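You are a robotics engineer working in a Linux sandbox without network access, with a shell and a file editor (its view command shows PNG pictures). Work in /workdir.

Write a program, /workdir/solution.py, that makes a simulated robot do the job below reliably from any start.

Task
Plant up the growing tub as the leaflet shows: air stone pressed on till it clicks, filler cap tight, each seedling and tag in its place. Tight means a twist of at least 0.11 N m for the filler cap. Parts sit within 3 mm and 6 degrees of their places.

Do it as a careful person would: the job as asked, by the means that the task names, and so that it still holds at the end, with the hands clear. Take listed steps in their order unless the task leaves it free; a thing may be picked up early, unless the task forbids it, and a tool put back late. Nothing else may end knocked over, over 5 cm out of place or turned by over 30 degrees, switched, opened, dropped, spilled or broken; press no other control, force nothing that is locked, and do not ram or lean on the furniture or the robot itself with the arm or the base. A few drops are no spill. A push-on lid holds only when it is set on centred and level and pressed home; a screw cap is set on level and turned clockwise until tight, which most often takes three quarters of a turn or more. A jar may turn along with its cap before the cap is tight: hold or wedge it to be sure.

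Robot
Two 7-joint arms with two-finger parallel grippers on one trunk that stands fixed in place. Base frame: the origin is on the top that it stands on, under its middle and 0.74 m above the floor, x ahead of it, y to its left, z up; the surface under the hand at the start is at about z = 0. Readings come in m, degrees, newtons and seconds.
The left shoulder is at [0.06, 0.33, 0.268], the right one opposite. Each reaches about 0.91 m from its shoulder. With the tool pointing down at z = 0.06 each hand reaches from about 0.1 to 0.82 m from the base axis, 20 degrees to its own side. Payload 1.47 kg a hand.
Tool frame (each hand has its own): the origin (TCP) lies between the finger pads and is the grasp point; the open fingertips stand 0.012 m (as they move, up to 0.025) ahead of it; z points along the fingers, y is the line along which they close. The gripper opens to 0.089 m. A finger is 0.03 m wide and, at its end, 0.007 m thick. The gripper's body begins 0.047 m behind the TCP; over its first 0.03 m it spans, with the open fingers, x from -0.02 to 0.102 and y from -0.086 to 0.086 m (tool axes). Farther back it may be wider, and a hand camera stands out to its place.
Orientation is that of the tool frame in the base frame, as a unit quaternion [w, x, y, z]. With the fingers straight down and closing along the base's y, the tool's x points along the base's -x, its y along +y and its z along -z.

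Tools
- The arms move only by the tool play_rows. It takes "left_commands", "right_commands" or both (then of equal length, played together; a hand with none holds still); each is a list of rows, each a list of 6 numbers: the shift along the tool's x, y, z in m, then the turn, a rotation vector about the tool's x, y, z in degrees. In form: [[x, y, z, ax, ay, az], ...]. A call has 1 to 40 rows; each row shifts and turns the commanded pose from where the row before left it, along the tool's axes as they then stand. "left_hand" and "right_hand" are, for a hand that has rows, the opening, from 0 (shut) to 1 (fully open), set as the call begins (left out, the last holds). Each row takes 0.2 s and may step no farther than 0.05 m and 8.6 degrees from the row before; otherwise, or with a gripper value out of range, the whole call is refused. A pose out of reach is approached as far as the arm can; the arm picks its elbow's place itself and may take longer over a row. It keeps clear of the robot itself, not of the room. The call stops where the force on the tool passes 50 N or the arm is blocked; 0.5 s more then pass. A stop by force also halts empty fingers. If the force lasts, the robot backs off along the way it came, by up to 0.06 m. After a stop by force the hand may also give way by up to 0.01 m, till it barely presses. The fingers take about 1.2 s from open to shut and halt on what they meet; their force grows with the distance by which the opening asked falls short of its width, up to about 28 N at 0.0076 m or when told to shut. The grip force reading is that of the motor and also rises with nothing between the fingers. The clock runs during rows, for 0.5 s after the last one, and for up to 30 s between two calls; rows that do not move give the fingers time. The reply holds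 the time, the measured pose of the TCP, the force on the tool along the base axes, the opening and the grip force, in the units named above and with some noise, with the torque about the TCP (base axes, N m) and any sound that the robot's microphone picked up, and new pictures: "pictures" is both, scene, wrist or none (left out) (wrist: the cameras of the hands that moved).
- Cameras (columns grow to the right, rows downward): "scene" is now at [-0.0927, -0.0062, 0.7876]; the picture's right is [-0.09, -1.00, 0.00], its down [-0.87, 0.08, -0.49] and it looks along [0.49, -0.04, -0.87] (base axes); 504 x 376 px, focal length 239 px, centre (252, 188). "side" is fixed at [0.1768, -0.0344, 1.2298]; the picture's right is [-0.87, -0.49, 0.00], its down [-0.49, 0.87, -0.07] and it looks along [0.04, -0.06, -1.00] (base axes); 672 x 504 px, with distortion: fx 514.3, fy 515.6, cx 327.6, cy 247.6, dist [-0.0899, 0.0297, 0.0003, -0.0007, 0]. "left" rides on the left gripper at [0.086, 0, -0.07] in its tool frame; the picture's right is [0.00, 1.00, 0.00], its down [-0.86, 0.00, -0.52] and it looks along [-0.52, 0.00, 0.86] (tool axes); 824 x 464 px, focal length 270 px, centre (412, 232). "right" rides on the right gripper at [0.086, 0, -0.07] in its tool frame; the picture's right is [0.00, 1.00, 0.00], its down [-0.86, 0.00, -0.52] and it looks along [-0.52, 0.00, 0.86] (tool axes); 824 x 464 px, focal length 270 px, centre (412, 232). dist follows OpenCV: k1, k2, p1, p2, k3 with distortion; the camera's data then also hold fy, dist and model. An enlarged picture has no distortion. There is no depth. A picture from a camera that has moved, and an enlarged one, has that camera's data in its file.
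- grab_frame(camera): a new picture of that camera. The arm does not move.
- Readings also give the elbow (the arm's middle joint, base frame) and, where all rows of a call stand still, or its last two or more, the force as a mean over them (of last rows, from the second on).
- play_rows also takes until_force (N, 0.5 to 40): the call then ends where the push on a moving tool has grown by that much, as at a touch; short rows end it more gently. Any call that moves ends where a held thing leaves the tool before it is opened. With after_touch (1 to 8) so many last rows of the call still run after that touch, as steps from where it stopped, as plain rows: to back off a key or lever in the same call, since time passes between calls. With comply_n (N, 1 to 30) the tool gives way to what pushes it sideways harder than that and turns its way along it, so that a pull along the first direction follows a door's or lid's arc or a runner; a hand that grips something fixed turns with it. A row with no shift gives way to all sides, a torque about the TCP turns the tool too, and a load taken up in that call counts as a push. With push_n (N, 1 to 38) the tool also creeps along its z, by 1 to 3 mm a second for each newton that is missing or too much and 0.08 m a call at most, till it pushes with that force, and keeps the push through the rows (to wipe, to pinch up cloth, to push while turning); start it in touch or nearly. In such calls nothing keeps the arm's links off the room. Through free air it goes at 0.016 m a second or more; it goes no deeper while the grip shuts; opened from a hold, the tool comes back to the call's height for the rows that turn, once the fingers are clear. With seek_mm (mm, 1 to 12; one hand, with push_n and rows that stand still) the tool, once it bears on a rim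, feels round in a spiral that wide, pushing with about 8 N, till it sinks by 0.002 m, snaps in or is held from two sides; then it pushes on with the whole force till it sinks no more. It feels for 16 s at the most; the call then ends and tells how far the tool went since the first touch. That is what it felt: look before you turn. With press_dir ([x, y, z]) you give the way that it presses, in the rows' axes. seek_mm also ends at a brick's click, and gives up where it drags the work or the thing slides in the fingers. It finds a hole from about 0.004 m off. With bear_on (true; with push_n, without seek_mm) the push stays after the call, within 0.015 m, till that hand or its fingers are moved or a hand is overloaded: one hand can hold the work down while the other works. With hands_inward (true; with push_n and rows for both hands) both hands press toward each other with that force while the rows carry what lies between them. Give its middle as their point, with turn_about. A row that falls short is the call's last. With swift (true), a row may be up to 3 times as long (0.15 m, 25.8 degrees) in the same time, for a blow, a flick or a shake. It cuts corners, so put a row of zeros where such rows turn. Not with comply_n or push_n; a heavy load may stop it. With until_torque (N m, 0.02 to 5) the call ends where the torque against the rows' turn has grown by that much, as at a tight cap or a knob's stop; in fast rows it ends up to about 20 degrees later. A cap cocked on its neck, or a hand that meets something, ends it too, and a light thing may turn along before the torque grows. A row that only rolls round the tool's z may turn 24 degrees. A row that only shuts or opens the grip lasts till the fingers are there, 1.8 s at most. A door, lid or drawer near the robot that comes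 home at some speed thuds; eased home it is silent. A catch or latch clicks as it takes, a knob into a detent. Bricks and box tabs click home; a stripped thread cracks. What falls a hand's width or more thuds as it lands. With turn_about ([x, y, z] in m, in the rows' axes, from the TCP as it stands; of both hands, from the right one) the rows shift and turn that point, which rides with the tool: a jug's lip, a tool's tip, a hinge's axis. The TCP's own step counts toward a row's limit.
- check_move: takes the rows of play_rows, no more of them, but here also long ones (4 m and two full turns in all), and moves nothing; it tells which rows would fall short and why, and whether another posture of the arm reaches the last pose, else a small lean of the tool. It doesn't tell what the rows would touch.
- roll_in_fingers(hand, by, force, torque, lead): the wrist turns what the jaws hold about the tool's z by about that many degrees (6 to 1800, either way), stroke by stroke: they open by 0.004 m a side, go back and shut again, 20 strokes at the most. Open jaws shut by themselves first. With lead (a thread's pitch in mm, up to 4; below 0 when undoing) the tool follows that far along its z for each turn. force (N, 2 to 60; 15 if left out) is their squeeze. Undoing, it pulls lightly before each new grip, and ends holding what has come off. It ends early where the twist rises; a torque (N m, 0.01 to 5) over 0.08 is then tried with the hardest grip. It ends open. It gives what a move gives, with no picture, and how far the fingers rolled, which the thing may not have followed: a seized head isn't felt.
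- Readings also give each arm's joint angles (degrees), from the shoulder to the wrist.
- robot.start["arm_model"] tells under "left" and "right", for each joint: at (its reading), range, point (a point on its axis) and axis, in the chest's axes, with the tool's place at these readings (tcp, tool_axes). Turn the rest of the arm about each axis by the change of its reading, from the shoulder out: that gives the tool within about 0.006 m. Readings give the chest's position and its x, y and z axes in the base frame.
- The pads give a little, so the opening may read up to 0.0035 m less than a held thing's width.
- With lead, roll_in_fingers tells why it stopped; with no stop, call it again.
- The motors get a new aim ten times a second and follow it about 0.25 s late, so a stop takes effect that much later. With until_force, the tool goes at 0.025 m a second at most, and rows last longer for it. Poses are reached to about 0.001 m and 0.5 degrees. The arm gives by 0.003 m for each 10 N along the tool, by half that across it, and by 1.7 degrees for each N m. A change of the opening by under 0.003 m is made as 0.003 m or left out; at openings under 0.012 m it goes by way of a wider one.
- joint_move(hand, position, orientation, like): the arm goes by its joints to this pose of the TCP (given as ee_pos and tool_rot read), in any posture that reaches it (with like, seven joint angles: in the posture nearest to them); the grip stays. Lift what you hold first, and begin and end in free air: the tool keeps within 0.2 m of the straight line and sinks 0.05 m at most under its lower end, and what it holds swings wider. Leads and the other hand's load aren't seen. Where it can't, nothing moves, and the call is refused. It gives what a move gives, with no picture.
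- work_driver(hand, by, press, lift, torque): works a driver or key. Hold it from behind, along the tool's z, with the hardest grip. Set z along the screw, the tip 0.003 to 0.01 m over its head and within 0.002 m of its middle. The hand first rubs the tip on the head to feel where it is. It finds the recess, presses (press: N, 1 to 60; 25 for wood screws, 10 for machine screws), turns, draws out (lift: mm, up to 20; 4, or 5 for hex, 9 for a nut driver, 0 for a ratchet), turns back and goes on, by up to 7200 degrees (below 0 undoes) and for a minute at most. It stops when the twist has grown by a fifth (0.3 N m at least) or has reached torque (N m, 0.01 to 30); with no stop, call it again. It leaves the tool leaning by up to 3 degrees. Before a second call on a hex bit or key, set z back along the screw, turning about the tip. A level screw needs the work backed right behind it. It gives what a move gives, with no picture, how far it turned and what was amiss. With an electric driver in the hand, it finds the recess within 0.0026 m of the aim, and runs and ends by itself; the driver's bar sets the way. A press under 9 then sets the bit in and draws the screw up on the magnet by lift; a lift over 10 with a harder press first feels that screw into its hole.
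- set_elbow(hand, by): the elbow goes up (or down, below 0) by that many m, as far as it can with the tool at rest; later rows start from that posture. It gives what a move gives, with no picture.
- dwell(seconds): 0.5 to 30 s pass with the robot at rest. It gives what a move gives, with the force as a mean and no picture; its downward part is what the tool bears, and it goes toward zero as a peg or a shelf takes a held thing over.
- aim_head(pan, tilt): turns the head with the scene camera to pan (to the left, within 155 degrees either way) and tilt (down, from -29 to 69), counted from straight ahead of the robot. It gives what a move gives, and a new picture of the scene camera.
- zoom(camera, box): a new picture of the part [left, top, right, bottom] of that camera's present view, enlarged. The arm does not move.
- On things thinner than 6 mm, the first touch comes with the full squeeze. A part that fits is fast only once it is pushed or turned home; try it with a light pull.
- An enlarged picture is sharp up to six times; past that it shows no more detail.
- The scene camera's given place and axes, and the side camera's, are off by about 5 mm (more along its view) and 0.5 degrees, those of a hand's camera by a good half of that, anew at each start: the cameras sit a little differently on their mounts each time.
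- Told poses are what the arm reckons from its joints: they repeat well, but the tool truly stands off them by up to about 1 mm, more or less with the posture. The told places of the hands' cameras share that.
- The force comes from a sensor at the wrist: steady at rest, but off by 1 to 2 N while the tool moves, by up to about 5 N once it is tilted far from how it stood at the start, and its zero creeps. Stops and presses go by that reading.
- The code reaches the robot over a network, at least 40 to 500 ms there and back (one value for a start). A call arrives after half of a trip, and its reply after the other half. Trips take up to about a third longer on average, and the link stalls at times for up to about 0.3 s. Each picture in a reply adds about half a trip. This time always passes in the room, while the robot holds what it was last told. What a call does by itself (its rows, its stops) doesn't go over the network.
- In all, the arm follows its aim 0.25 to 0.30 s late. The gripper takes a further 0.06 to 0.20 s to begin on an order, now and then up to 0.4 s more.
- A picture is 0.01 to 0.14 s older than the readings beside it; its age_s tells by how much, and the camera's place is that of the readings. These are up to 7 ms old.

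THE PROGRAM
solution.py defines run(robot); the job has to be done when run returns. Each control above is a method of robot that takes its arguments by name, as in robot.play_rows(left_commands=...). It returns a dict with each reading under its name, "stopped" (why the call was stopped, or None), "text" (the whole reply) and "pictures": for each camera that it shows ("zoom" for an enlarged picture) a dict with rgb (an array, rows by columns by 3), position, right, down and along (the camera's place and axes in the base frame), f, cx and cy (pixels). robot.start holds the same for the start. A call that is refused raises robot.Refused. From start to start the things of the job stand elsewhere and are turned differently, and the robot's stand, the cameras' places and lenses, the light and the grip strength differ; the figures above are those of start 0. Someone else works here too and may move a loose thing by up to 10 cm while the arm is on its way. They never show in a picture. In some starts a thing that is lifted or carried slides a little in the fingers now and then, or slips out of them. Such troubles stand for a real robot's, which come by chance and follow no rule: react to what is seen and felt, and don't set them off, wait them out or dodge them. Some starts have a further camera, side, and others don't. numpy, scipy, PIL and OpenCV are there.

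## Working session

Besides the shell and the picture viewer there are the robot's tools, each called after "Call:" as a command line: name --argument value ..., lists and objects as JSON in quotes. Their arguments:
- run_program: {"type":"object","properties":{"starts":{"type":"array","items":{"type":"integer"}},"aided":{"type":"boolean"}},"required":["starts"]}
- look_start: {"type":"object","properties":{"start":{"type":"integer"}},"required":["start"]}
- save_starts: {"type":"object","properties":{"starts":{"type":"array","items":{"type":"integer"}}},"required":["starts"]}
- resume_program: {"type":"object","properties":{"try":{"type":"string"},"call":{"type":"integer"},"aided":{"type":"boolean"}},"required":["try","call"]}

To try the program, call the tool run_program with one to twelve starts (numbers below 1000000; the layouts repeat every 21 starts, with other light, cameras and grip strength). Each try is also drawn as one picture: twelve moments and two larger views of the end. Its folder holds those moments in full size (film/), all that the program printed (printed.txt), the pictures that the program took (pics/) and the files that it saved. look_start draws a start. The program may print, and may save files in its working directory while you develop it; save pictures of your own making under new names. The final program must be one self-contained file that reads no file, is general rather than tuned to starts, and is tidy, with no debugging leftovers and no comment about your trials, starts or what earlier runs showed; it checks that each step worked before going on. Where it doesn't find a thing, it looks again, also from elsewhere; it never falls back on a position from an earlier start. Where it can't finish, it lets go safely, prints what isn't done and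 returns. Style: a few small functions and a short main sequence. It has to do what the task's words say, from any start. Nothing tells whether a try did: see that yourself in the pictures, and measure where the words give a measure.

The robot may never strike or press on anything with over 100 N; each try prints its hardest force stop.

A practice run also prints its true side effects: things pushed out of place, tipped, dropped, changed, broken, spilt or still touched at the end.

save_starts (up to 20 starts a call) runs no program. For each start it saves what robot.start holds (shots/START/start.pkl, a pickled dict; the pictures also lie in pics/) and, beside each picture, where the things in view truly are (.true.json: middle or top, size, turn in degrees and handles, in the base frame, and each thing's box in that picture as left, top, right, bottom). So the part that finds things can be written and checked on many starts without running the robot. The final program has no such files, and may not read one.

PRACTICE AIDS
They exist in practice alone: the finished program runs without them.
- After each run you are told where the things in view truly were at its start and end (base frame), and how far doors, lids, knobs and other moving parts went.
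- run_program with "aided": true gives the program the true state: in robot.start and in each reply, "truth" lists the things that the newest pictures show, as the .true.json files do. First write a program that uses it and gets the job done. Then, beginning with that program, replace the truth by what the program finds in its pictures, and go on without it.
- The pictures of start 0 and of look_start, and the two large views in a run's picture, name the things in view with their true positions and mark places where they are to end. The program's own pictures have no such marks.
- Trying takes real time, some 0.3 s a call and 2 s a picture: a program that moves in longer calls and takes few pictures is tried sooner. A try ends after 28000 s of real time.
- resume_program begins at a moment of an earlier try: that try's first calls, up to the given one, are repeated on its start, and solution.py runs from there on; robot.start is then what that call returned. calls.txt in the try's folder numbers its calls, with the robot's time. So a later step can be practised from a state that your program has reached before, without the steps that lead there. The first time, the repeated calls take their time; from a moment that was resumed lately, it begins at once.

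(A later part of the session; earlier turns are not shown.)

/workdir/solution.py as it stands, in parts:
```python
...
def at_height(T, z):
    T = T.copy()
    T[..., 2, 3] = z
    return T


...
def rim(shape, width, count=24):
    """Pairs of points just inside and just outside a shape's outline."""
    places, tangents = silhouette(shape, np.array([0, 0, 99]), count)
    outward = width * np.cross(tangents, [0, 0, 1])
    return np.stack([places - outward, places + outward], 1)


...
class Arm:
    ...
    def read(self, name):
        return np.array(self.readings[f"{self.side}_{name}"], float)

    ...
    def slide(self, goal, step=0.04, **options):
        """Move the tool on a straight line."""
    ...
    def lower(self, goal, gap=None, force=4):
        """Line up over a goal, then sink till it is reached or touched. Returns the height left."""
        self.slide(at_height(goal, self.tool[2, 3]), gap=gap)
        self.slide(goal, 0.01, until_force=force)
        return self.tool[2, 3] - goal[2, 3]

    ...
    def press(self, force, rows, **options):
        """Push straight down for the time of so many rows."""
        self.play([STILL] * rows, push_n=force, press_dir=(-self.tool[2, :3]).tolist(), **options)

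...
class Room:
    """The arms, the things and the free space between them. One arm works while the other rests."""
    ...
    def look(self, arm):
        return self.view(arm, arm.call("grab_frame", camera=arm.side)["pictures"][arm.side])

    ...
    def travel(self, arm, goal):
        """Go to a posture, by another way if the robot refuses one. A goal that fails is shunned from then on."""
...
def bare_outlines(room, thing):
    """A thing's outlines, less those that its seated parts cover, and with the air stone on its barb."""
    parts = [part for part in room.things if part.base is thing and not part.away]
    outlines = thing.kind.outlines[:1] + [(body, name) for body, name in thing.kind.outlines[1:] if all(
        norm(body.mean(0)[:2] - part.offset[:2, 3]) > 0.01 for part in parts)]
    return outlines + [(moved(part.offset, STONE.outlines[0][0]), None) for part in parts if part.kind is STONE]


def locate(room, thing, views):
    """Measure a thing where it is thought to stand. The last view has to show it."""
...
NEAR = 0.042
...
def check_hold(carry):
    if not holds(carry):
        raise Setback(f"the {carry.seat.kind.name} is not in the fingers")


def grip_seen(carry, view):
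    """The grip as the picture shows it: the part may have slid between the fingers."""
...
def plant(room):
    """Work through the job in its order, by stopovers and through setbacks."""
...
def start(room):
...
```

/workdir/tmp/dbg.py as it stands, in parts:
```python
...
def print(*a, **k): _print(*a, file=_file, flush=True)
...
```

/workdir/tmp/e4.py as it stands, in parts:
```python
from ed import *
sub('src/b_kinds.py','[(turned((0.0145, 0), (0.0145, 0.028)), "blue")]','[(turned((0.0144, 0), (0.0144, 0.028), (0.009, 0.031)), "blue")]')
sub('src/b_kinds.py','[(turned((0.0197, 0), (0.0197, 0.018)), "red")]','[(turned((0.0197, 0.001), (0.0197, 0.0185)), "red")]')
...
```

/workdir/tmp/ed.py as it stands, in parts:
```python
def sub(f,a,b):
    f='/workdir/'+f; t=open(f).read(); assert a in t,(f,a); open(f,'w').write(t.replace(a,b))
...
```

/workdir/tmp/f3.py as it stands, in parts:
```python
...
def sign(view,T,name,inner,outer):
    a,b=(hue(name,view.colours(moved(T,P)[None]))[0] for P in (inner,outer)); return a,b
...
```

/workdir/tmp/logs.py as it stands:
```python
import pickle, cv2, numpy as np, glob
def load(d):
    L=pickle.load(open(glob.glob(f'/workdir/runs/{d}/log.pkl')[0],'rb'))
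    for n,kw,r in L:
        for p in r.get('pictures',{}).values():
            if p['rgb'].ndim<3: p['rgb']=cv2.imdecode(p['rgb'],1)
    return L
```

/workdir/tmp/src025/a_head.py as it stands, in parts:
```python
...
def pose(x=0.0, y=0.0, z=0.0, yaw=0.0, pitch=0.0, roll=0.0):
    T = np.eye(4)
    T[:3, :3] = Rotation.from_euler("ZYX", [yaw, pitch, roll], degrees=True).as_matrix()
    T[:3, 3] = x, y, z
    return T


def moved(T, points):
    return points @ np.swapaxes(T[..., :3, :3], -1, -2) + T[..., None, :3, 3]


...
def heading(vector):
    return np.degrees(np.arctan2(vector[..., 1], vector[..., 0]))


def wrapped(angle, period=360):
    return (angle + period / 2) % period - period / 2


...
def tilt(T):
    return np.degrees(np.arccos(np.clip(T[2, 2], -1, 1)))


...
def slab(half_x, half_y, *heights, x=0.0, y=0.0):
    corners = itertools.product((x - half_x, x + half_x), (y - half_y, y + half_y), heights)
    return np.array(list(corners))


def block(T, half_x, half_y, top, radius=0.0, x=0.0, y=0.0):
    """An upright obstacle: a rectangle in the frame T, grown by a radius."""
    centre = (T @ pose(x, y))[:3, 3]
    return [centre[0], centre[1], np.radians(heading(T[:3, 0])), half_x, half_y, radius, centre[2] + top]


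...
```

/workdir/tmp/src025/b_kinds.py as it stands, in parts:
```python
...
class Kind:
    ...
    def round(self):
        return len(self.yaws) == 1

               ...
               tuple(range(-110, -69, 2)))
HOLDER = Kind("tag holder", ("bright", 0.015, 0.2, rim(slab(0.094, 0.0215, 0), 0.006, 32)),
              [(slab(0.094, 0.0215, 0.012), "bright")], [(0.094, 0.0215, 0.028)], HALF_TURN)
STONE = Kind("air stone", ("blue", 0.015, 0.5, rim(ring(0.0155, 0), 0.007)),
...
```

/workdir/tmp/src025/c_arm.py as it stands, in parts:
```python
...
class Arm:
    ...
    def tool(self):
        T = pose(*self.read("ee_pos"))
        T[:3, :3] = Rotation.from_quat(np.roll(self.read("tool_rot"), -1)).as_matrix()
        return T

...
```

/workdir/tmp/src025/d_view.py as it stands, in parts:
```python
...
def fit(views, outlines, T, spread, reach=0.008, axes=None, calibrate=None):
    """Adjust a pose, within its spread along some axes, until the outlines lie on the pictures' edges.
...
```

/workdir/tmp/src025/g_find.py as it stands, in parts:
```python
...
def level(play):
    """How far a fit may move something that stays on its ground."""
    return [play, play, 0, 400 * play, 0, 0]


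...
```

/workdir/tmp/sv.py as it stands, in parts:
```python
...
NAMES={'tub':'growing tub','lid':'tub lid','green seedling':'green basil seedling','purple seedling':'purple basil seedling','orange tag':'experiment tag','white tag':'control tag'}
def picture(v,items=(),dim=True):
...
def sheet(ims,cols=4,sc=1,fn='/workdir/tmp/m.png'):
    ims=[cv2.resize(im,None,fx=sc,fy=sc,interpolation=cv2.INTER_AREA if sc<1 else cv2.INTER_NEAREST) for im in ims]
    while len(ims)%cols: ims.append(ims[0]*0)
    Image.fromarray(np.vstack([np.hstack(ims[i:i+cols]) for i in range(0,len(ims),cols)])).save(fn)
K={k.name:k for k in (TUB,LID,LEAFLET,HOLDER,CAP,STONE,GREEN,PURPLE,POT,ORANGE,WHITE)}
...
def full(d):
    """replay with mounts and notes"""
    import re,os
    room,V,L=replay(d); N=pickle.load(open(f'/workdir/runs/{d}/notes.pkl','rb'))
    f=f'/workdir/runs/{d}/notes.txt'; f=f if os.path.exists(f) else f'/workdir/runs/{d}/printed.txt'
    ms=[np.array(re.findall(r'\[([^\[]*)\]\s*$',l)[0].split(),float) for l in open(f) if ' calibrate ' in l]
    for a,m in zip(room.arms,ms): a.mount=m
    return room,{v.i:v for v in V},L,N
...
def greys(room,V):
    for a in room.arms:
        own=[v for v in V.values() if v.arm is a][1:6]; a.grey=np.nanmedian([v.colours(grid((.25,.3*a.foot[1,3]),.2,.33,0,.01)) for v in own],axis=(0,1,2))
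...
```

```bash
cd /workdir; cat > tmp/tg3.py <<'E'
from sv import *
np.set_printoptions(precision=1,suppress=True,linewidth=200)
R=[]
for d in sorted(glob.glob('/workdir/runs/025*')+glob.glob('/workdir/runs/023*')):
    L=pickle.load(open(d+'/log.pkl','rb')); N=pickle.load(open(d+'/notes.pkl','rb'))
    for k,(i,w,n,P,T) in enumerate(N):
        if w=='short' and N[k-1][1]!='short' and 'tag' in n and P[2,3]>0.015:
            j=i; side='left' if 'left_commands' in L[j][1] else 'right'
            Rt=Rotation.from_quat(np.roll(L[j][2][side+'_tool_rot'],-1)).as_matrix()
            ih=[m for m in N[:k] if m[1]=='in hand'][-1]; X=L[ih[0]][2]['truth']
            c=moved(ih[3],np.array([[0,0,K[n].height/2]]))[0]
            th=min([t for t in X if t['name']==NAMES.get(n,n)],key=lambda t:norm(np.array(t['centre'])-c))
            e=Rt.T@(np.array(th['centre'])-c)
            lc=[m for m in N[:k] if m[1]=='locate'][-1]; tl=[t for t in X if t['name']=='tub lid']
            Tl=pose(*tl[0]['centre'][:2],lc[4][2,3],heading(lc[4][:3,0])+wrapped(tl[0]['yaw']-heading(lc[4][:3,0]),180)); el=Rt.T@((Tl@inv(lc[4])@P)[:3,3]-P[:3,3])
            hc=[m for m in N[:k] if m[1]=='locate' and m[2]=='tag holder'][-1]; X=L[hc[0]][2]['truth']; h=[t for t in X if 'holder' in t['name']]
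            r0=L[hc[0]-1][2]; R0=Rotation.from_quat(np.roll(r0[side+'_tool_rot'],-1)).as_matrix(); p0=np.array(r0[side+'_ee_pos'])+R0[:,2]*.05
            tg=min([t for t in X if t['name']==NAMES[n]],key=lambda t:norm(np.array(t['centre'])[:2]-p0[:2]))
            loc=(inv(hc[4])@np.r_[tg['centre'],1])[:3]; nom=min((-.072,-.024,.024,.072),key=lambda x:abs(x-loc[0]))
            eh=R0.T@hc[4][:3,:3]@(loc-[nom,0,.046])
            seek=k+1<len(N) and N[k+1][1]=='short'
            R.append([seek,e[0]*1e3,el[0]*1e3,eh[0]*1e3,e[1]*1e3,el[1]*1e3,e[2]*1e3,(inv(P)@T)[2,3]*1e3])
            print(d[-2:],i,side[0],'seek' if seek else '    ','tag in hand err',e*1e3,'seat err',el*1e3,'tag in holder err',eh*1e3,'tilt',tg['tilt'],th['tilt'],'lean',round(180-tilt(pose()@np.block([[Rt,np.zeros((3,1))],[0,0,0,1]]))),h[:1] if 0 else '')
R=np.array(R)
for s in (0,1):
    X=R[R[:,0]==s]; print(s,len(X),'mean',X.mean(0),'sd',X.std(0),'dx',np.sort(X[:,1]-X[:,2]),'dy',np.sort(X[:,4]-X[:,5]))
E
cd tmp; python3 tg3.py | tail -45
```

```text
50 439 r      tag in hand err [-0.2 -0.2 -0.1] seat err [-1.2  0.3 -0. ] tag in holder err [ 0.3  0.3 -0. ] tilt 0 0 lean 0 
50 462 r seek tag in hand err [ 1.1  0.  -0.4] seat err [-1.1  0.7  0. ] tag in holder err [0.3 0.3 0. ] tilt 0 1 lean 0 
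50 486 r      tag in hand err [-0.2 -0.1  0.1] seat err [-0.6  0.2  0. ] tag in holder err [-0.8  0.5  0. ] tilt 0 0 lean 0 
51 627 r seek tag in hand err [ 0.7 -0.3  0.5] seat err [-1.1 -0.4  0.2] tag in holder err [-0.6  0.2  0.1] tilt 0 0 lean 12 
51 651 r seek tag in hand err [-3.5  0.4 -0.1] seat err [-0.7 -1.9  0. ] tag in holder err [-4.2  0.5  0. ] tilt 0 0 lean 0 
51 675 r      tag in hand err [-2.  -0.7 -0.3] seat err [-1.5 -1.7  0. ] tag in holder err [-2.7  0.2 -0. ] tilt 0 0 lean 0 
51 698 r seek tag in hand err [-3.  -0.2 -0.4] seat err [-2.1 -2.1 -0. ] tag in holder err [-2.7  0.7  0. ] tilt 0 0 lean 0 
53 360 r seek tag in hand err [ 0.8  0.1 -1.2] seat err [-1.  -0.9 -0. ] tag in holder err [ 0.8 -0.1  0. ] tilt 0 0 lean 0 
53 384 r seek tag in hand err [-3.1  0.1 -0.6] seat err [-0.3 -1.2 -0. ] tag in holder err [-3.4 -0.6  0. ] tilt 0 0 lean 0 
53 408 r      tag in hand err [-0.8  0.2 -0.4] seat err [-0.5  0.1  0. ] tag in holder err [-0.6 -0.   0. ] tilt 0 0 lean 0 
53 432 r      tag in hand err [-0.5 -0.1  0.2] seat err [-1.5 -0.  -0. ] tag in holder err [-1.7 -0.4 -0. ] tilt 0 0 lean 0 
54 360 r seek tag in hand err [1.1 0.6 0.7] seat err [-0.7 -0.4  0. ] tag in holder err [0.5 0.1 0. ] tilt 0 0 lean 0 
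54 384 r      tag in hand err [-0.6 -0.   0.2] seat err [-0.2  1.3 -0. ] tag in holder err [-1.1 -0.3 -0. ] tilt 0 0 lean 0 
54 408 r      tag in hand err [-1.4 -0.4 -0.3] seat err [-1.5  0.9  0. ] tag in holder err [-0.8 -0.1 -0. ] tilt 0 0 lean 0 
54 432 r seek tag in hand err [-2.2 -0.3  0.6] seat err [-1.   0.8 -0. ] tag in holder err [-2.1  0.3  0. ] tilt 0 0 lean 0 
56 459 r seek tag in hand err [ 0.7 -0.   0.5] seat err [-0.5  0.9  0. ] tag in holder err [ 1.2 -0.9  0. ] tilt 0 0 lean 0 
56 483 r      tag in hand err [-0.4  0.3 -0.1] seat err [-0.4  1.5 -0. ] tag in holder err [-0.4 -1.1 -0. ] tilt 0 0 lean 0 
56 507 r seek tag in hand err [ 1.7  0.4 -1.2] seat err [ 0.4  0.1 -0. ] tag in holder err [ 1.1 -1.1  0. ] tilt 0 0 lean 0 
56 531 r seek tag in hand err [-1.4 -0.3 -0.5] seat err [-0.2  1.2 -0. ] tag in holder err [-0.7 -0.3  0. ] tilt 0 0 lean 0 
57 481 r seek tag in hand err [ 0.3 -0.2 -0.1] seat err [-0.5 -0.2  0. ] tag in holder err [1.1 0.4 0. ] tilt 0 0 lean 0 
57 505 r seek tag in hand err [-3.6  0.  -0.3] seat err [-1.3 -0.7 -0. ] tag in holder err [-3.1  0.4  0. ] tilt 0 0 lean 0 
57 529 r seek tag in hand err [-0.6  0.6 -0.3] seat err [-1.2 -1.3 -0. ] tag in holder err [-1.   0.4 -0. ] tilt 0 0 lean 0 
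57 553 r seek tag in hand err [-0.8 -0.2  4.2] seat err [0.2 1.4 0. ] tag in holder err [-1.4  0.4  0. ] tilt 0 0 lean 0 
58 436 l      tag in hand err [ 1.2  0.2 -0.1] seat err [ 0.4 -1.   0.1] tag in holder err [ 0.6 -1.   0.1] tilt 0 0 lean 12 
58 461 r      tag in hand err [-0.8 -0.4  0.8] seat err [-0.5 -0.6 -0. ] tag in holder err [-1.4  0.5 -0. ] tilt 0 1 lean 0 
58 485 r seek tag in hand err [-0.8 -0.5 -0.1] seat err [-0.1  0.4 -0. ] tag in holder err [-1.2  0.3 -0. ] tilt 0 0 lean 0 
58 509 r      tag in hand err [-0.8  0.  -0.6] seat err [-0.6  0.2  0. ] tag in holder err [-1.6 -0.1 -0. ] tilt 0 0 lean 0 
59 414 l      tag in hand err [ 0.8 -0.2  0.1] seat err [ 0.9  1.1 -0. ] tag in holder err [1.1 0.9 0. ] tilt 0 0 lean 0 
59 492 r      tag in hand err [ 1.4 -0.1  1.2] seat err [ 0.1 -0.5 -0. ] tag in holder err [ 1.5  0.8 -0. ] tilt 0 0 lean 0 
59 517 l      tag in hand err [ 0.2 -0.  -0.3] seat err [-0.2  1.2 -0. ] tag in holder err [-0.1  1.2  0. ] tilt 0 0 lean 0 
59 542 r seek tag in hand err [-0.3 -0.2 -0.7] seat err [ 0.7  0.4 -0. ] tag in holder err [-1.   1.6 -0. ] tilt 0 1 lean 0 
60 490 r seek tag in hand err [-1.4 -0.2 -0.6] seat err [ 0.  -0.1  0. ] tag in holder err [-1.2  0.2 -0. ] tilt 0 0 lean 0 
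60 514 r seek tag in hand err [-2.1 -0.3 -0.4] seat err [ 0.8 -0.2 -0. ] tag in holder err [-1.7 -0.4  0. ] tilt 0 1 lean 0 
60 538 r seek tag in hand err [0.1 0.5 0.5] seat err [-0.1  0.7 -0. ] tag in holder err [-1.4  1.  -0. ] tilt 0 0 lean 0 
60 562 r seek tag in hand err [-1.   0.5 -0.5] seat err [ 0.8 -0.4  0.4] tag in holder err [-1.7 -0.9 -0.8] tilt 0 0 lean 24 
61 520 r seek tag in hand err [ 1.3 -0.   0.2] seat err [ 0.9 -0.1  0. ] tag in holder err [ 2.1  0.3 -0. ] tilt 0 0 lean 0 
61 544 r seek tag in hand err [-1.1 -0.4 -0.4] seat err [ 0.5  0.5 -0. ] tag in holder err [-1.8  0.5  0. ] tilt 0 0 lean 0 
61 568 r      tag in hand err [-0.1  0.5 -0.9] seat err [-0.8 -0.3  0. ] tag in holder err [-0.2 -0.4  0. ] tilt 0 0 lean 0 
61 592 r seek tag in hand err [-0.6 -0.5  0.6] seat err [-1.5 -0.4  0. ] tag in holder err [-0.2 -0.1  0. ] tilt 0 0 lean 0 
62 414 r seek tag in hand err [-2.2 -0.5 -0.7] seat err [-1.5 -1.6 -0. ] tag in holder err [ 0.6 -0.2  0. ] tilt 0 0 lean 0 
62 438 r      tag in hand err [-1.8  0.1 -0.1] seat err [-1.9 -0.8 -0. ] tag in holder err [-2.4  0.4 -0. ] tilt 0 0 lean 0 
62 463 l      tag in hand err [0.3 0.9 1. ] seat err [-0.6  0.7  0.4] tag in holder err [-0.7  0.3  0.5] tilt 0 0 lean 36 
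62 488 r      tag in hand err [-1.5 -0.3 -0.7] seat err [-1.5  0.2  0. ] tag in holder err [ 0.5 -0.5  0. ] tilt 0 0 lean 0 
0 37 mean [ 0.  -0.5 -0.6 -0.6 -0.1 -0.2 -0.1  0.1] sd [0.  0.9 0.8 1.1 0.4 1.  0.7 0.8] dx [-1.  -1.  -0.9 -0.7 -0.6 -0.5 -0.5 -0.5 -0.3 -0.3 -0.3 -0.3 -0.2 -0.2 -0.2 -0.  -0.   0.   0.1  0.1  0.1  0.2  0.3  0.4  0.5  0.5  0.5  0.7  0.9  0.9  0.9  1.   1.   1.   1.   1.3  1.8] dy [-1.4 -1.4 -1.3 -1.3 -1.3 -1.2 -0.9 -0.8 -0.8 -0.6 -0.5 -0.5 -0.4 -0.3 -0.2 -0.2 -0.   0.   0.   0.2  0.2  0.3  0.5  0.5  0.7  0.7  0.9  1.   1.   1.1  1.1  1.2  1.3  1.4  1.5  1.6  2.3]
1 28 mean [ 1.  -0.9 -0.5 -1.  -0.  -0.1  0.  11.4] sd [0.  1.6 0.9 1.5 0.3 0.9 1.  2.6] dx [-3.4 -2.9 -2.8 -2.8 -2.6 -2.3 -1.8 -1.6 -1.4 -1.2 -1.1 -1.1 -1.  -1.  -0.7 -0.7  0.3  0.3  0.6  0.8  0.9  1.2  1.4  1.7  1.8  1.8  2.   2.2] dy [-1.6 -1.6 -1.  -1.  -1.  -0.9 -0.9 -0.8 -0.7 -0.7 -0.6 -0.1 -0.1 -0.1 -0.  -0.   0.1  0.1  0.3  0.7  0.9  1.   1.   1.1  1.3  1.8  1.9  2.3]
```

```bash
cd /workdir/tmp; cat > tg4.py <<'E'
from sv import *
np.set_printoptions(precision=1,suppress=True,linewidth=200)
ims=[]
for d in ('025_start53','025_start57','023_start51','025_start54'):
    room,V,L,N=full(d); greys(room,V)
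    for k,(i,w,n,P,T) in enumerate(N):
        if w=='locate' and n=='tag holder':
            v=V[i]; tg=[t for t in v.truth if t['name'].endswith(' tag') and t['centre'][2]<.06 and t['tilt']<3]
            loc=np.array([(inv(T)@np.r_[t['centre'],1])[:3] for t in tg]); nom=np.round((loc[:,0]-.024)/.048)*.048+.024
            sg=np.sign(T[:3,0]@v.tool[:3,0]); own=(inv(T)@v.tool)[0,3]*sg
            print(d[-2:],i,'tool at',round(own*1e3),'err',(loc[:,0]-nom)*1e3*sg)
            if d[-2:]=='53' and len(ims)<6: ims.append(picture(v,[(HOLDER.outlines,T)])[:,200:624])
sheet(ims,3,1.3)
E
python3 tg4.py
```

```text
53 345 tool at -69 err [1.3 0.8 1.1 0.5]
53 348 tool at -72 err [1.4 0.8 1.1 0.5]
53 369 tool at 70 err [-1.7 -2.  -2.6]
53 372 tool at 71 err [-2.6 -2.9 -3.4]
53 393 tool at -22 err [-0.5 -0.7]
53 396 tool at -23 err [-0.3 -0.6]
53 417 tool at 24 err [-1.8]
53 420 tool at 24 err [-1.7]
57 466 tool at -73 err [0.8 1.1 1.  0.7]
57 469 tool at -72 err [0.8 1.1 0.9 0.6]
57 490 tool at 69 err [-1.2 -1.1 -1.4]
57 493 tool at 70 err [-3.  -2.8 -3.1]
57 514 tool at -22 err [-1.2 -1. ]
57 517 tool at -24 err [-1.1 -1. ]
57 538 tool at 24 err [-1.3]
57 541 tool at 24 err [-1.4]
51 612 tool at -68 err [-0.6 -0.7 -0.6 -0.5]
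51 615 tool at -69 err [-0.5 -0.6 -0.5 -0.4]
51 636 tool at 69 err [-3.8 -3.9 -3.7]
51 639 tool at 71 err [-4.3 -4.4 -4.2]
51 660 tool at -23 err [-2.8 -2.9]
51 663 tool at -23 err [-2.6 -2.7]
51 683 tool at 23 err [-2.5]
51 686 tool at 24 err [-2.7]
54 345 tool at -71 err [0.3 0.5 1.  0.8]
54 348 tool at -72 err [0.4 0.5 1.  0.9]
54 369 tool at 70 err [-1.5 -0.9 -1. ]
54 372 tool at 71 err [-1.6 -1.  -1.1]
54 393 tool at -23 err [-1.6 -1. ]
54 396 tool at -24 err [-1.4 -0.8]
54 417 tool at 23 err [-2.2]
54 420 tool at 24 err [-2.1]
```

View /workdir/tmp/m.png

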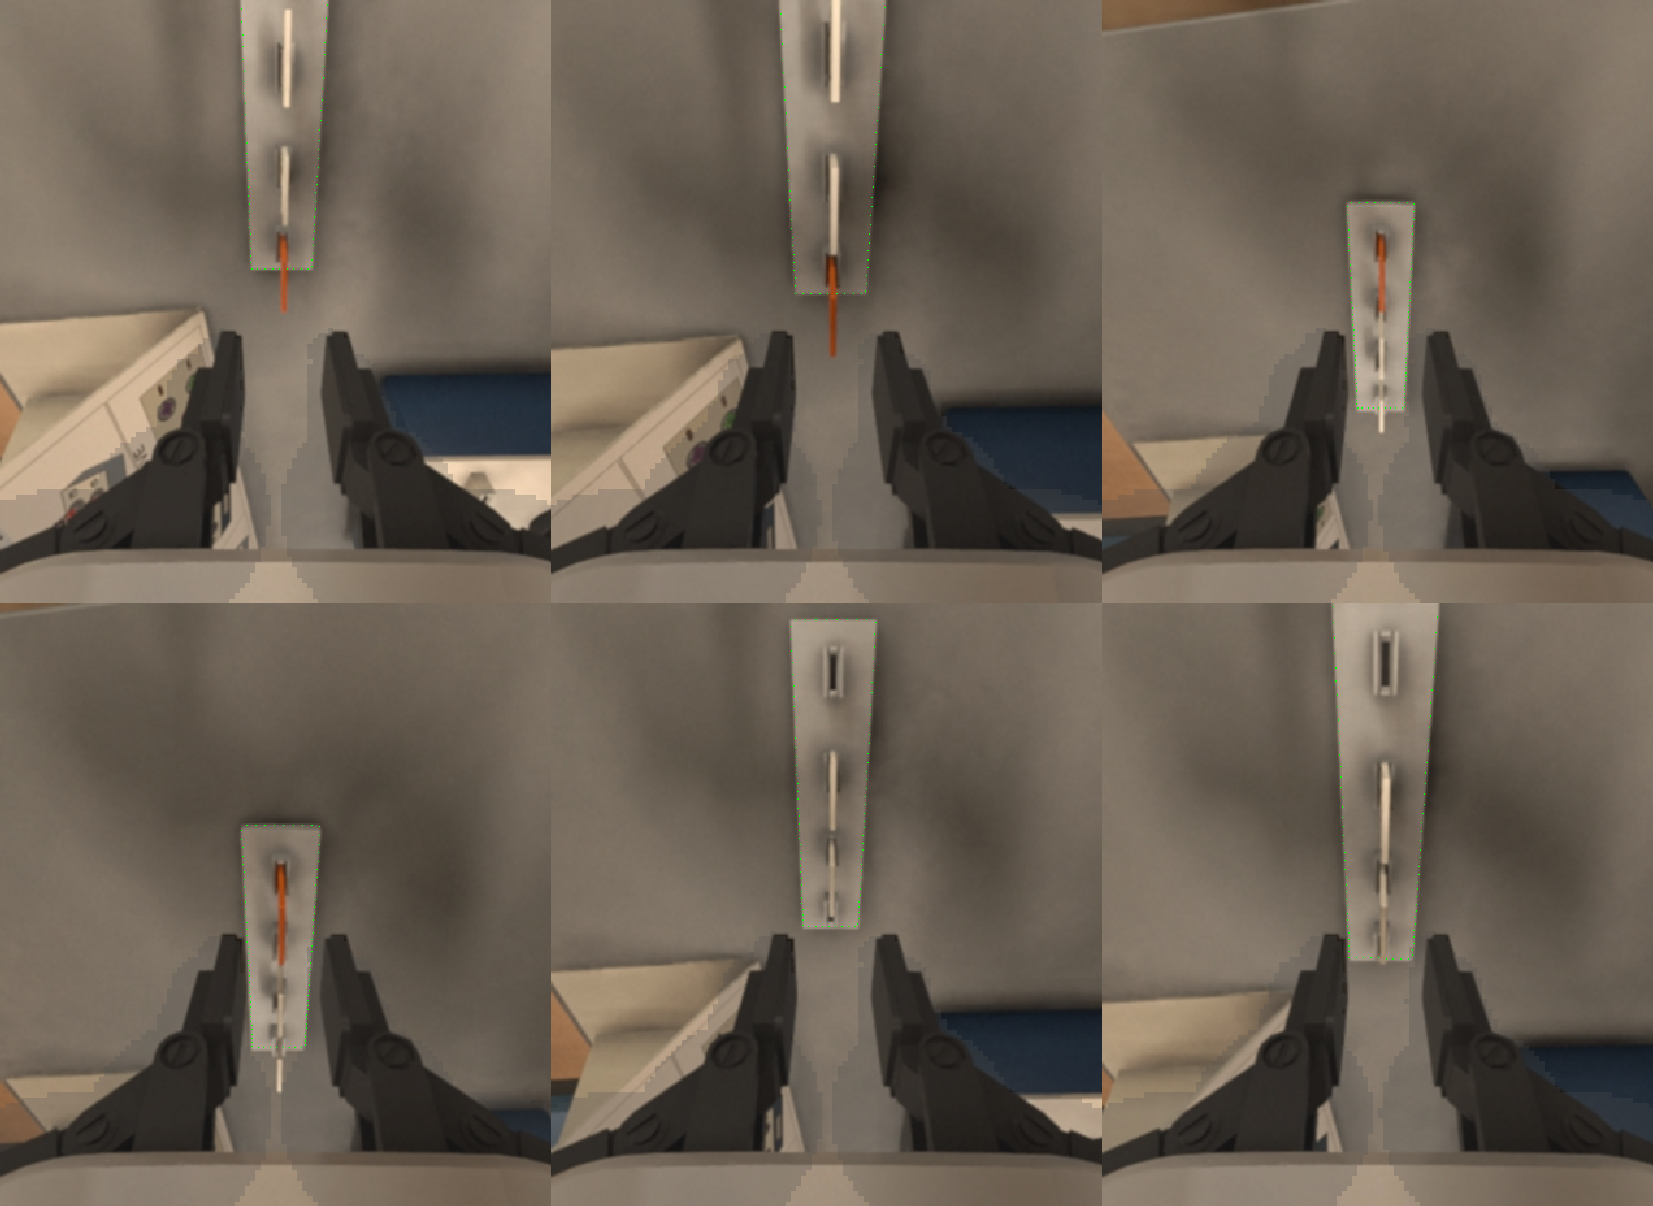

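```bash
cd /workdir/tmp; cat > tg5.py <<'E'
from sv import *
import collections
np.set_printoptions(precision=1,suppress=True,linewidth=200)
VAR={'top':[(slab(.094,.0215,.012),'bright')],'box':[(slab(.094,.0215,0,.012),'bright')],'boxN':[(slab(.094,.0215,0,.012),None)],
 'box95':[(slab(.095,.0215,0,.012),'bright')],'box93':[(slab(.093,.0215,0,.012),'bright')],'half':[(slab(.094,.0215,.006,.012),'bright')],'top95':[(slab(.095,.0215,.012),'bright')],'top10':[(slab(.095,.022,.010),'bright')]}
R=collections.defaultdict(list)
for d in sorted(glob.glob('/workdir/runs/025*')+glob.glob('/workdir/runs/023*')):
    d=d.split('/')[-1]
    try: room,V,L,N=full(d); greys(room,V)
    except Exception as e: continue
    for k,(i,w,n,P,T) in enumerate(N):
        if w=='locate' and n=='tag holder' and N[k-1][2]==n and N[k-1][0]==i-3:
            v=V[i]; tg=[t for t in v.truth if t['name'].endswith(' tag') and t['centre'][2]<.06 and t['tilt']<3]
            if not tg: continue
            for name,o in VAR.items():
                T1,sh=fit([V[i-3],v],o,P,level(.01),.01)
                loc=np.array([(inv(T1)@np.r_[t['centre'],1])[:3] for t in tg]); nom=np.round((loc[:,0]-.024)/.048)*.048+.024
                sg=np.sign(T[:3,0]@v.tool[:3,0]); own=(inv(T)@v.tool)[0,3]*sg
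                R[name].append((int(np.clip(round((own-.024)/.048),-2,1)),np.mean(loc[:,0]-nom)*1e3*sg,sh[-1]))
for n in R:
    X=np.array(R[n]); print(n,'all',X[:,1].mean().round(2),X[:,1].std().round(2),'share',X[:,2].mean().round(2),[(k,X[X[:,0]==k,1].mean().round(1).item(),X[X[:,0]==k,1].std().round(1).item()) for k in (-2,-1,0,1)])
E
time python3 tg5.py
```

```text
top all -0.71 1.33 share 0.93 [(-2, 0.8, 0.8), (-1, -0.7, 1.1), (0, -1.2, 0.8), (1, -1.5, 1.2)]
box all 0.25 1.31 share 0.95 [(-2, 0.8, 0.8), (-1, -0.7, 1.1), (0, -0.5, 0.8), (1, 1.3, 1.1)]
boxN all 0.25 1.31 share 0.96 [(-2, 0.8, 0.8), (-1, -0.8, 1.1), (0, -0.5, 0.9), (1, 1.3, 1.1)]
box95 all 0.57 1.45 share 0.97 [(-2, -0.2, 0.8), (-1, -0.2, 1.2), (0, 0.3, 1.0), (1, 2.1, 1.3)]
box93 all 0.35 1.78 share 0.93 [(-2, 1.8, 0.8), (-1, 0.4, 2.2), (0, -1.4, 0.9), (1, 0.6, 1.2)]
half all -0.16 1.17 share 0.94 [(-2, 0.8, 0.8), (-1, -0.7, 1.1), (0, -0.8, 0.8), (1, 0.1, 1.2)]
top95 all -0.33 1.0 share 0.96 [(-2, -0.2, 0.8), (-1, -0.2, 1.2), (0, -0.4, 0.9), (1, -0.5, 1.1)]
top10 all 0.23 1.07 share 0.93 [(-2, 0.9, 0.7), (-1, 0.0, 1.0), (0, -0.0, 0.9), (1, 0.1, 1.3)]
real	1m41.161s
user	1m35.870s
sys	0m6.652s
```

```bash
cd /workdir; grep -h "short" -A1 runs/025_*/notes.txt runs/023_*/notes.txt | grep "short" | python3 -c "
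import sys,re,collections
R=collections.defaultdict(list); prev=None
for l in sys.stdin:
    m=re.match(r'\[(\d+)\] short (.*) d=\[(.*)\]',l); i=int(m[1]); n=m[2].split()[-1]; d=[float(x) for x in m[3].split()]
    if prev and prev[0]==i-1 and prev[1]==n: print(n,'seek',prev[2],'->',d) if n!='tag' else 0
    else: R[n].append(d[2])
    prev=(i,n,d)
for n in R: print(n,sorted(R[n]))
"; python3 tmp/fin.py 025
```

```text
stone seek [0.0, 0.2, 6.8] -> [1.2, 1.0, 1.7]
lid seek [-0.5, -0.0, 6.7] -> [-5.5, 0.8, -3.3]
stone seek [0.2, 0.1, 7.6] -> [0.4, 0.6, 2.2]
cap seek [-0.5, -0.4, 14.0] -> [-3.0, 2.7, 6.1]
stone seek [0.3, -0.4, 7.1] -> [-7.8, -4.3, 1.7]
stone seek [0.6, -0.9, 7.2] -> [-6.4, -2.7, 1.7]
start53 cap 0.0 | pot 0.5 1.7 0.7 1.7 | seedling 0.5 0.8 0.9 1.0 | tag 1.4t5 1.7 1.4t5 0.6
start54 cap 0.0 | pot 2.7 1.8 1.4 0.6 | seedling 1.9 2.4 2.2 1.7 | tag 0.8t3 1.2t5 1.6 1.2t5
start55 cap 0.0 | pot 0.4 | seedling  | tag 
start56 cap 0.0 | pot 0.7 1.0 1.3 0.9 | seedling 1.6 1.0 1.5 2.7 | tag 0.9 0.6 1.4t5 0.7
start57 cap 0.0 | pot 1.7 1.6 1.7 2.5 | seedling 1.7 1.6 0.7 1.5 | tag 1.1 3.3t5 2.5t5 1.1t2
start58 cap 0.0 | pot 1.2 1.3 1.0 0.9 | seedling 3.2 1.0 1.9 0.3 | tag 2.6t5 2.7t5 0.5 0.5
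start59 cap 0.0 | pot 0.6 1.6 1.4 1.5 | seedling 1.5 2.0 1.6 0.8 | tag 0.7 0.7 0.7 2.4t5
start60 cap 0.0 | pot 2.2 2.3 1.3 0.7 | seedling 2.5 1.4 1.4 0.7 | tag 1.0 1.4 2.6t5 2.7t5
start61 cap 0.0 | pot 0.5 1.4 0.8 2.2 | seedling 1.9 2.4 1.5 2.2 | tag 2.6t4 3.6t5 1.4 1.8
start62 cap 0.0 | pot 0.9 1.1 0.3 0.9 | seedling 2.2 0.3 1.3 1.1 | tag 0.8 1.1t3 3.2t5 0.3
start73 cap  | pot  | seedling  | tag Traceback (most recent call last):
  File "<string>", line 5, in <module>
    m=re.match(r'\[(\d+)\] short (.*) d=\[(.*)\]',l); i=int(m[1]); n=m[2].split()[-1]; d=[float(x) for x in m[3].split()]
                                                            ~^^^
TypeError: 'NoneType' object is not subscriptable
```

```bash
cd /workdir/tmp; cat > ac1.py <<'E'
from sv import *
import collections
np.set_printoptions(precision=2,suppress=True,linewidth=200)
R=collections.defaultdict(list)
def toolof(r,side):
    T=pose(*r[side+'_ee_pos']); T[:3,:3]=Rotation.from_quat(np.roll(r[side+'_tool_rot'],-1)).as_matrix(); return T
def near(X,n,c): 
    X=[t for t in X if t['name']==NAMES.get(n,n)]
    return min(X,key=lambda t:norm(np.array(t['centre'])-c)) if X else None
for d in sorted(sum([glob.glob(f'/workdir/runs/{a}*') for a in sys.argv[1:]],[])):
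    L=pickle.load(open(d+'/log.pkl','rb')); N=pickle.load(open(d+'/notes.pkl','rb'))
    for k,(i,w,n,P,T) in enumerate(N):
        if w=='short' and N[k-1][1]=='in hand' and N[k-2][1]=='locate' and N[k-2][2]=='lid' and k+1<len(N) and N[k+1][1]=='check':
            side='left' if 'left_commands' in L[i][1] else 'right'
            tool=toolof(L[i][2],side); Rt=tool[:3,:3]; a=heading(Rt[:,1])-90; Rz=pose(yaw=a)[:3,:3]; lean=180-tilt(tool)
            ih,lc,ck=N[k-1],N[k-2],N[k+1]; X=L[ih[0]][2]['truth']; h=K[n].height/2
            c=moved(ih[4],np.array([[0,0,h]]))[0]; e=np.array(near(X,n,c)['centre'])-c
            def seat(X):
                tl=near(X,'lid',P[:3,3]); Tl=pose(*tl['centre'][:2],lc[4][2,3],heading(lc[4][:3,0])+wrapped(tl['yaw']-heading(lc[4][:3,0]),180)); return (Tl@inv(lc[4])@P)[:3,3]
            el=seat(X)-P[:3,3]; ex=(T-P)[:3,3]
            Y=L[ck[0]][2]['truth']
            if not near(Y,n,P[:3,3]) or not near(Y,'lid',P[:3,3]): continue
            fin=np.array(near(Y,n,P[:3,3])['centre'])-seat(Y)
            # line-up residual
            t0,t1=toolof(L[i-2-1][2],side),toolof(L[i-1][2],side); goal=tool[:3,3]-ex; lu=t1[:3,3]-goal
            R[n.split()[-1]].append(np.r_[[(Rz.T@v)[:2]*1e3 for v in (e,el,e-el,lu,ex,e-el+ex,fin,fin-(e-el+ex))]].ravel())
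for n in R:
    X=np.array(R[n]); print(n,len(X))
    for j,name in enumerate(('hand','seat','hand-seat','lineup','exec','predicted','final','final-pred')): print('  ',name,'mean',X[:,2*j:2*j+2].mean(0),'sd',X[:,2*j:2*j+2].std(0))
E
python3 ac1.py 023 025
```

```text
pot 73
   hand mean [-0.25 -0.17] sd [0.83 0.59]
   seat mean [ 0.13 -0.06] sd [0.63 0.62]
   hand-seat mean [-0.39 -0.11] sd [0.65 0.62]
   lineup mean [-0.21 -0.01] sd [0.46 0.38]
   exec mean [-0.07 -0.06] sd [0.48 0.48]
   predicted mean [-0.46 -0.17] sd [0.79 0.69]
   final mean [-0.34 -0.09] sd [0.71 0.59]
   final-pred mean [0.12 0.08] sd [0.61 0.54]
seedling 65
   hand mean [0.32 0.02] sd [0.74 0.59]
   seat mean [0.27 0.08] sd [0.75 0.84]
   hand-seat mean [ 0.05 -0.06] sd [0.68 0.65]
   lineup mean [-0.22 -0.04] sd [0.43 0.47]
   exec mean [-0.05  0.05] sd [0.57 0.44]
   predicted mean [ 0. -0.] sd [0.92 0.81]
   final mean [0.01 0.06] sd [0.87 0.73]
   final-pred mean [0.   0.07] sd [0.61 0.53]
tag 37
   hand mean [ 0.5  -0.11] sd [0.91 0.67]
   seat mean [ 0.63 -0.2 ] sd [0.76 0.97]
   hand-seat mean [-0.13  0.09] sd [0.65 0.88]
   lineup mean [-0.11 -0.11] sd [0.45 0.5 ]
   exec mean [-0.04 -0.05] sd [0.47 0.47]
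   predicted mean [-0.17  0.04] sd [0.72 0.94]
   final mean [-0.17 -0.16] sd [0.58 1.49]
   final-pred mean [ 0.  -0.2] sd [0.63 1.67]
```

```bash
cd /workdir/tmp; cat > ac2.py <<'E'
import sys,glob,pickle,numpy as np,collections
np.set_printoptions(precision=1,suppress=True,linewidth=250)
for d in sorted(glob.glob('/workdir/runs/'+sys.argv[1]+'*')):
    L=pickle.load(open(d+'/log.pkl','rb')); S=collections.defaultdict(list)
    for i,(n,kw,r) in enumerate(L):
        lid=[t for t in r.get('truth',[]) if t['name']=='tub lid' and abs(t['centre'][2]-.095)<.003]
        if not lid: continue
        lid=lid[0]; a=np.radians(lid['yaw']); R=np.array([[np.cos(a),np.sin(a)],[-np.sin(a),np.cos(a)]])
        for t in r['truth']:
            p=R@(np.array(t['centre'])-lid['centre'])[:2]; k=t['name'].split()[-1]
            if k not in('pot','seedling') or abs(p[0])>.15 or abs(p[1])>.09 or abs(t['centre'][2]-{'pot':.081,'seedling':.105}[k])>.002: continue
            q=np.sign(p)*[.066,.043]; e=tuple(np.round((p-q)*1e3,1).tolist()); key=(k,*np.sign(p))
            if not S[key] or S[key][-1][1]!=e: S[key].append((i,e))
    print(d[-7:])
    for key in sorted(S):
        if max(np.hypot(*e) for i,e in S[key])>2.1: print('  ',key[0],' '.join(f'{i}:{e[0]},{e[1]}' for i,e in S[key]))
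E
python3 ac2.py 025; python3 - <<'E'
from sv import *
L=load('025_start58'); print([t for t in L[-1][2]['truth'] if t['name'] in('tub lid','net pot')][:2])
E
```

```text
start53
start54
   pot 245:0.3,-1.4 361:0.6,-0.5 433:1.9,-1.8
   seedling 314:0.7,-0.7 361:0.8,-0.6 384:0.6,0.3 432:1.5,0.5 433:2.0,-1.2
   seedling 291:0.3,0.9 361:0.0,1.8 433:0.9,2.0
start55
start56
   seedling 367:-0.9,-1.4 459:-1.9,-0.4 460:-0.9,-0.4 508:-1.7,-0.3 532:-2.7,-0.3
start57
   pot 251:-0.1,-0.5 323:0.9,-0.8 371:1.8,-1.1 372:0.9,-0.8 395:1.8,-1.1 458:0.9,-0.8 481:1.2,0.1 530:1.7,-0.3 553:0.7,-0.0 554:1.5,0.5
   pot 323:0.4,-0.4 324:1.4,-0.7 458:0.4,-0.4 481:0.7,0.5 482:1.4,-0.7 529:1.7,0.2 530:1.6,0.1 554:2.4,-0.2
start58
   seedling 342:-1.4,-1.0 343:-1.5,-0.0 412:-2.5,-0.1 461:-1.5,-0.0 486:-3.2,0.1
   seedling 389:2.1,-1.2 390:2.0,-0.2 412:1.0,-0.3 437:2.0,-0.2 486:1.3,-1.4
   seedling 412:1.6,-0.9 413:1.5,0.0 461:2.5,0.1 485:1.5,0.0 486:0.2,-0.3
start59
start60
   pot 373:1.4,-0.4 467:0.4,-0.6 490:0.3,0.4 491:-0.9,-1.0 514:-1.1,-0.0 515:-1.7,0.2 538:-1.8,1.2 539:-0.7,0.3 562:-1.7,0.2 563:-1.8,1.2
   pot 326:-0.7,0.1 444:0.3,0.3 491:-0.4,-0.9 514:-0.6,0.1 515:-0.7,0.1 538:-0.8,1.1 563:0.1,2.3
   seedling 468:0.3,0.4 491:-1.1,-0.0 515:-0.8,1.3 538:-1.0,2.3
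   seedling 444:0.5,-0.7 445:-0.5,-0.8 490:0.5,-0.7 491:-1.2,-2.0 514:-1.4,-1.0 515:-1.5,-1.0 539:-1.6,0.0 563:-0.8,1.1
start61
   pot 291:0.3,0.2 360:-0.5,1.3 497:-0.5,0.3 521:-1.2,0.5 545:-0.5,0.3 568:-1.5,0.3 592:-0.4,-0.7 593:-2.2,0.4
   seedling 497:-0.5,-0.3 521:-0.9,0.4 545:-0.6,1.7 568:-1.6,1.6 592:-0.6,1.7 593:-1.9,0.4
   seedling 473:-0.6,0.7 497:-0.5,-0.3 520:-0.6,0.7 521:-1.4,0.5 522:-1.3,-0.5 544:-1.4,0.5 545:-0.6,0.7 568:-1.6,0.7 592:-0.6,0.7 593:-2.4,0.5
   seedling 406:-0.5,1.3 497:-0.5,0.3 521:-1.2,0.5 545:-0.5,0.3 593:-2.2,0.4
start62
   seedling 390:1.4,-0.8 414:1.5,0.2 415:2.2,0.1
start73
[{'name': 'tub lid', 'centre': [0.215, 0.035, 0.095], 'size': [0.29, 0.18, 0.04], 'yaw': -94.0, 'tilt': 0, 'foot_top_z': [0.075, 0.115]}, {'name': 'net pot', 'centre': [0.167, -0.027, 0.081], 'size': [0.052, 0.049, 0.036], 'yaw': -172.0, 'tilt': 0, 'foot_top_z': [0.063, 0.099]}]
```

```bash
cd /workdir; python3 - <<'E'
import sys; sys.path.insert(0,'tmp')
from ed import *
sub('src/b_kinds.py','[(slab(0.094, 0.0215, 0.012), "bright")], [(0.094, 0.0215, 0.028)]','[(slab(0.095, 0.0215, 0.012), "bright")], [(0.095, 0.0215, 0.028)]')
sub('src/b_kinds.py','rim(slab(0.094, 0.0215, 0), 0.006, 32)','rim(slab(0.095, 0.0215, 0), 0.006, 32)')
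E
cat > tmp/probe_tag.py <<'E'

_bring = bring; COUNT = [0]
def bring(room, carry):
    arm, kind, seat, views = carry.arm, carry.seat.kind, carry.seat, []
    if kind not in TAGS: return _bring(room, carry)
    arm.rise(); room.travel(arm, carry.last)
    for rise in (NEAR, 0.02):
        check_hold(carry); views.append(room.look(arm)); locate(room, seat.base, views)
        goal = seat.pose @ grip_seen(carry, views[-1]); arm.lower(pose(z=rise) @ goal, force=2)
    COUNT[0] += 1
    offs = [(x, 0) for x in (0, .7, -.7, 1.4, -1.4, 2.1, -2.1, 3, -3)] if COUNT[0] % 2 else [(0, y) for y in (0, 1, -1, 2, -2, 3, -3)]
    def lidpos():
        v = room.look(arm); T, _ = fit([v], bare_outlines(room, seat.base), seat.base.pose, level(0.01), 0.01)
        tg = min([t for t in REC.truth if t['name'].endswith(' tag')], key=lambda t: norm(np.array(t['centre']) - arm.tool[:3, 3]))
        return T, tg['tilt'], round((arm.tool[2, 3] - tg['centre'][2]) * 1e3, 1)
    for dx, dy in offs:
        g = seat.pose @ pose(dx / 1e3, dy / 1e3) @ inv(seat.pose) @ goal
        before = seat.pose
        arm.slide(pose(z=0.02) @ g); arm.slide(pose(z=-0.004) @ g, 0.001, until_force=2)
        loc = lambda: np.round(before[:3, :3].T @ (arm.tool - goal)[:3, 3] * 1e3, 1)
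        F = lambda: np.round(before[:3, :3].T @ arm.read("contact_force"), 1)
        a, Fa = loc(), F()
        arm.press(4, 10); b, Fb = loc(), F()
        arm.slide(at_height(arm.tool, goal[2, 3] + 0.022), 0.004)
        T, tl, dz = lidpos(); seat.base.offset = T
        goal = seat.pose @ inv(before) @ goal
        print("TRY", dx, dy, "touch", a, Fa, "press", b, Fb, "lid moved", np.round((inv(before) @ seat.pose)[:2, 3] * 1e3, 1), "tilt", tl, dz)
        check_hold(carry)
    _bring(room, carry)
def _run(robot):
    room = Room(robot); start(room)
    room.job = [room.job[1]] + room.job[-4:]
    plant(room)
E
cat src/*.py tmp/dbg.py tmp/probe_tag.py > solution.py; python3 -c "import ast;ast.parse(open('solution.py').read())"
```

```text
(no output)
```

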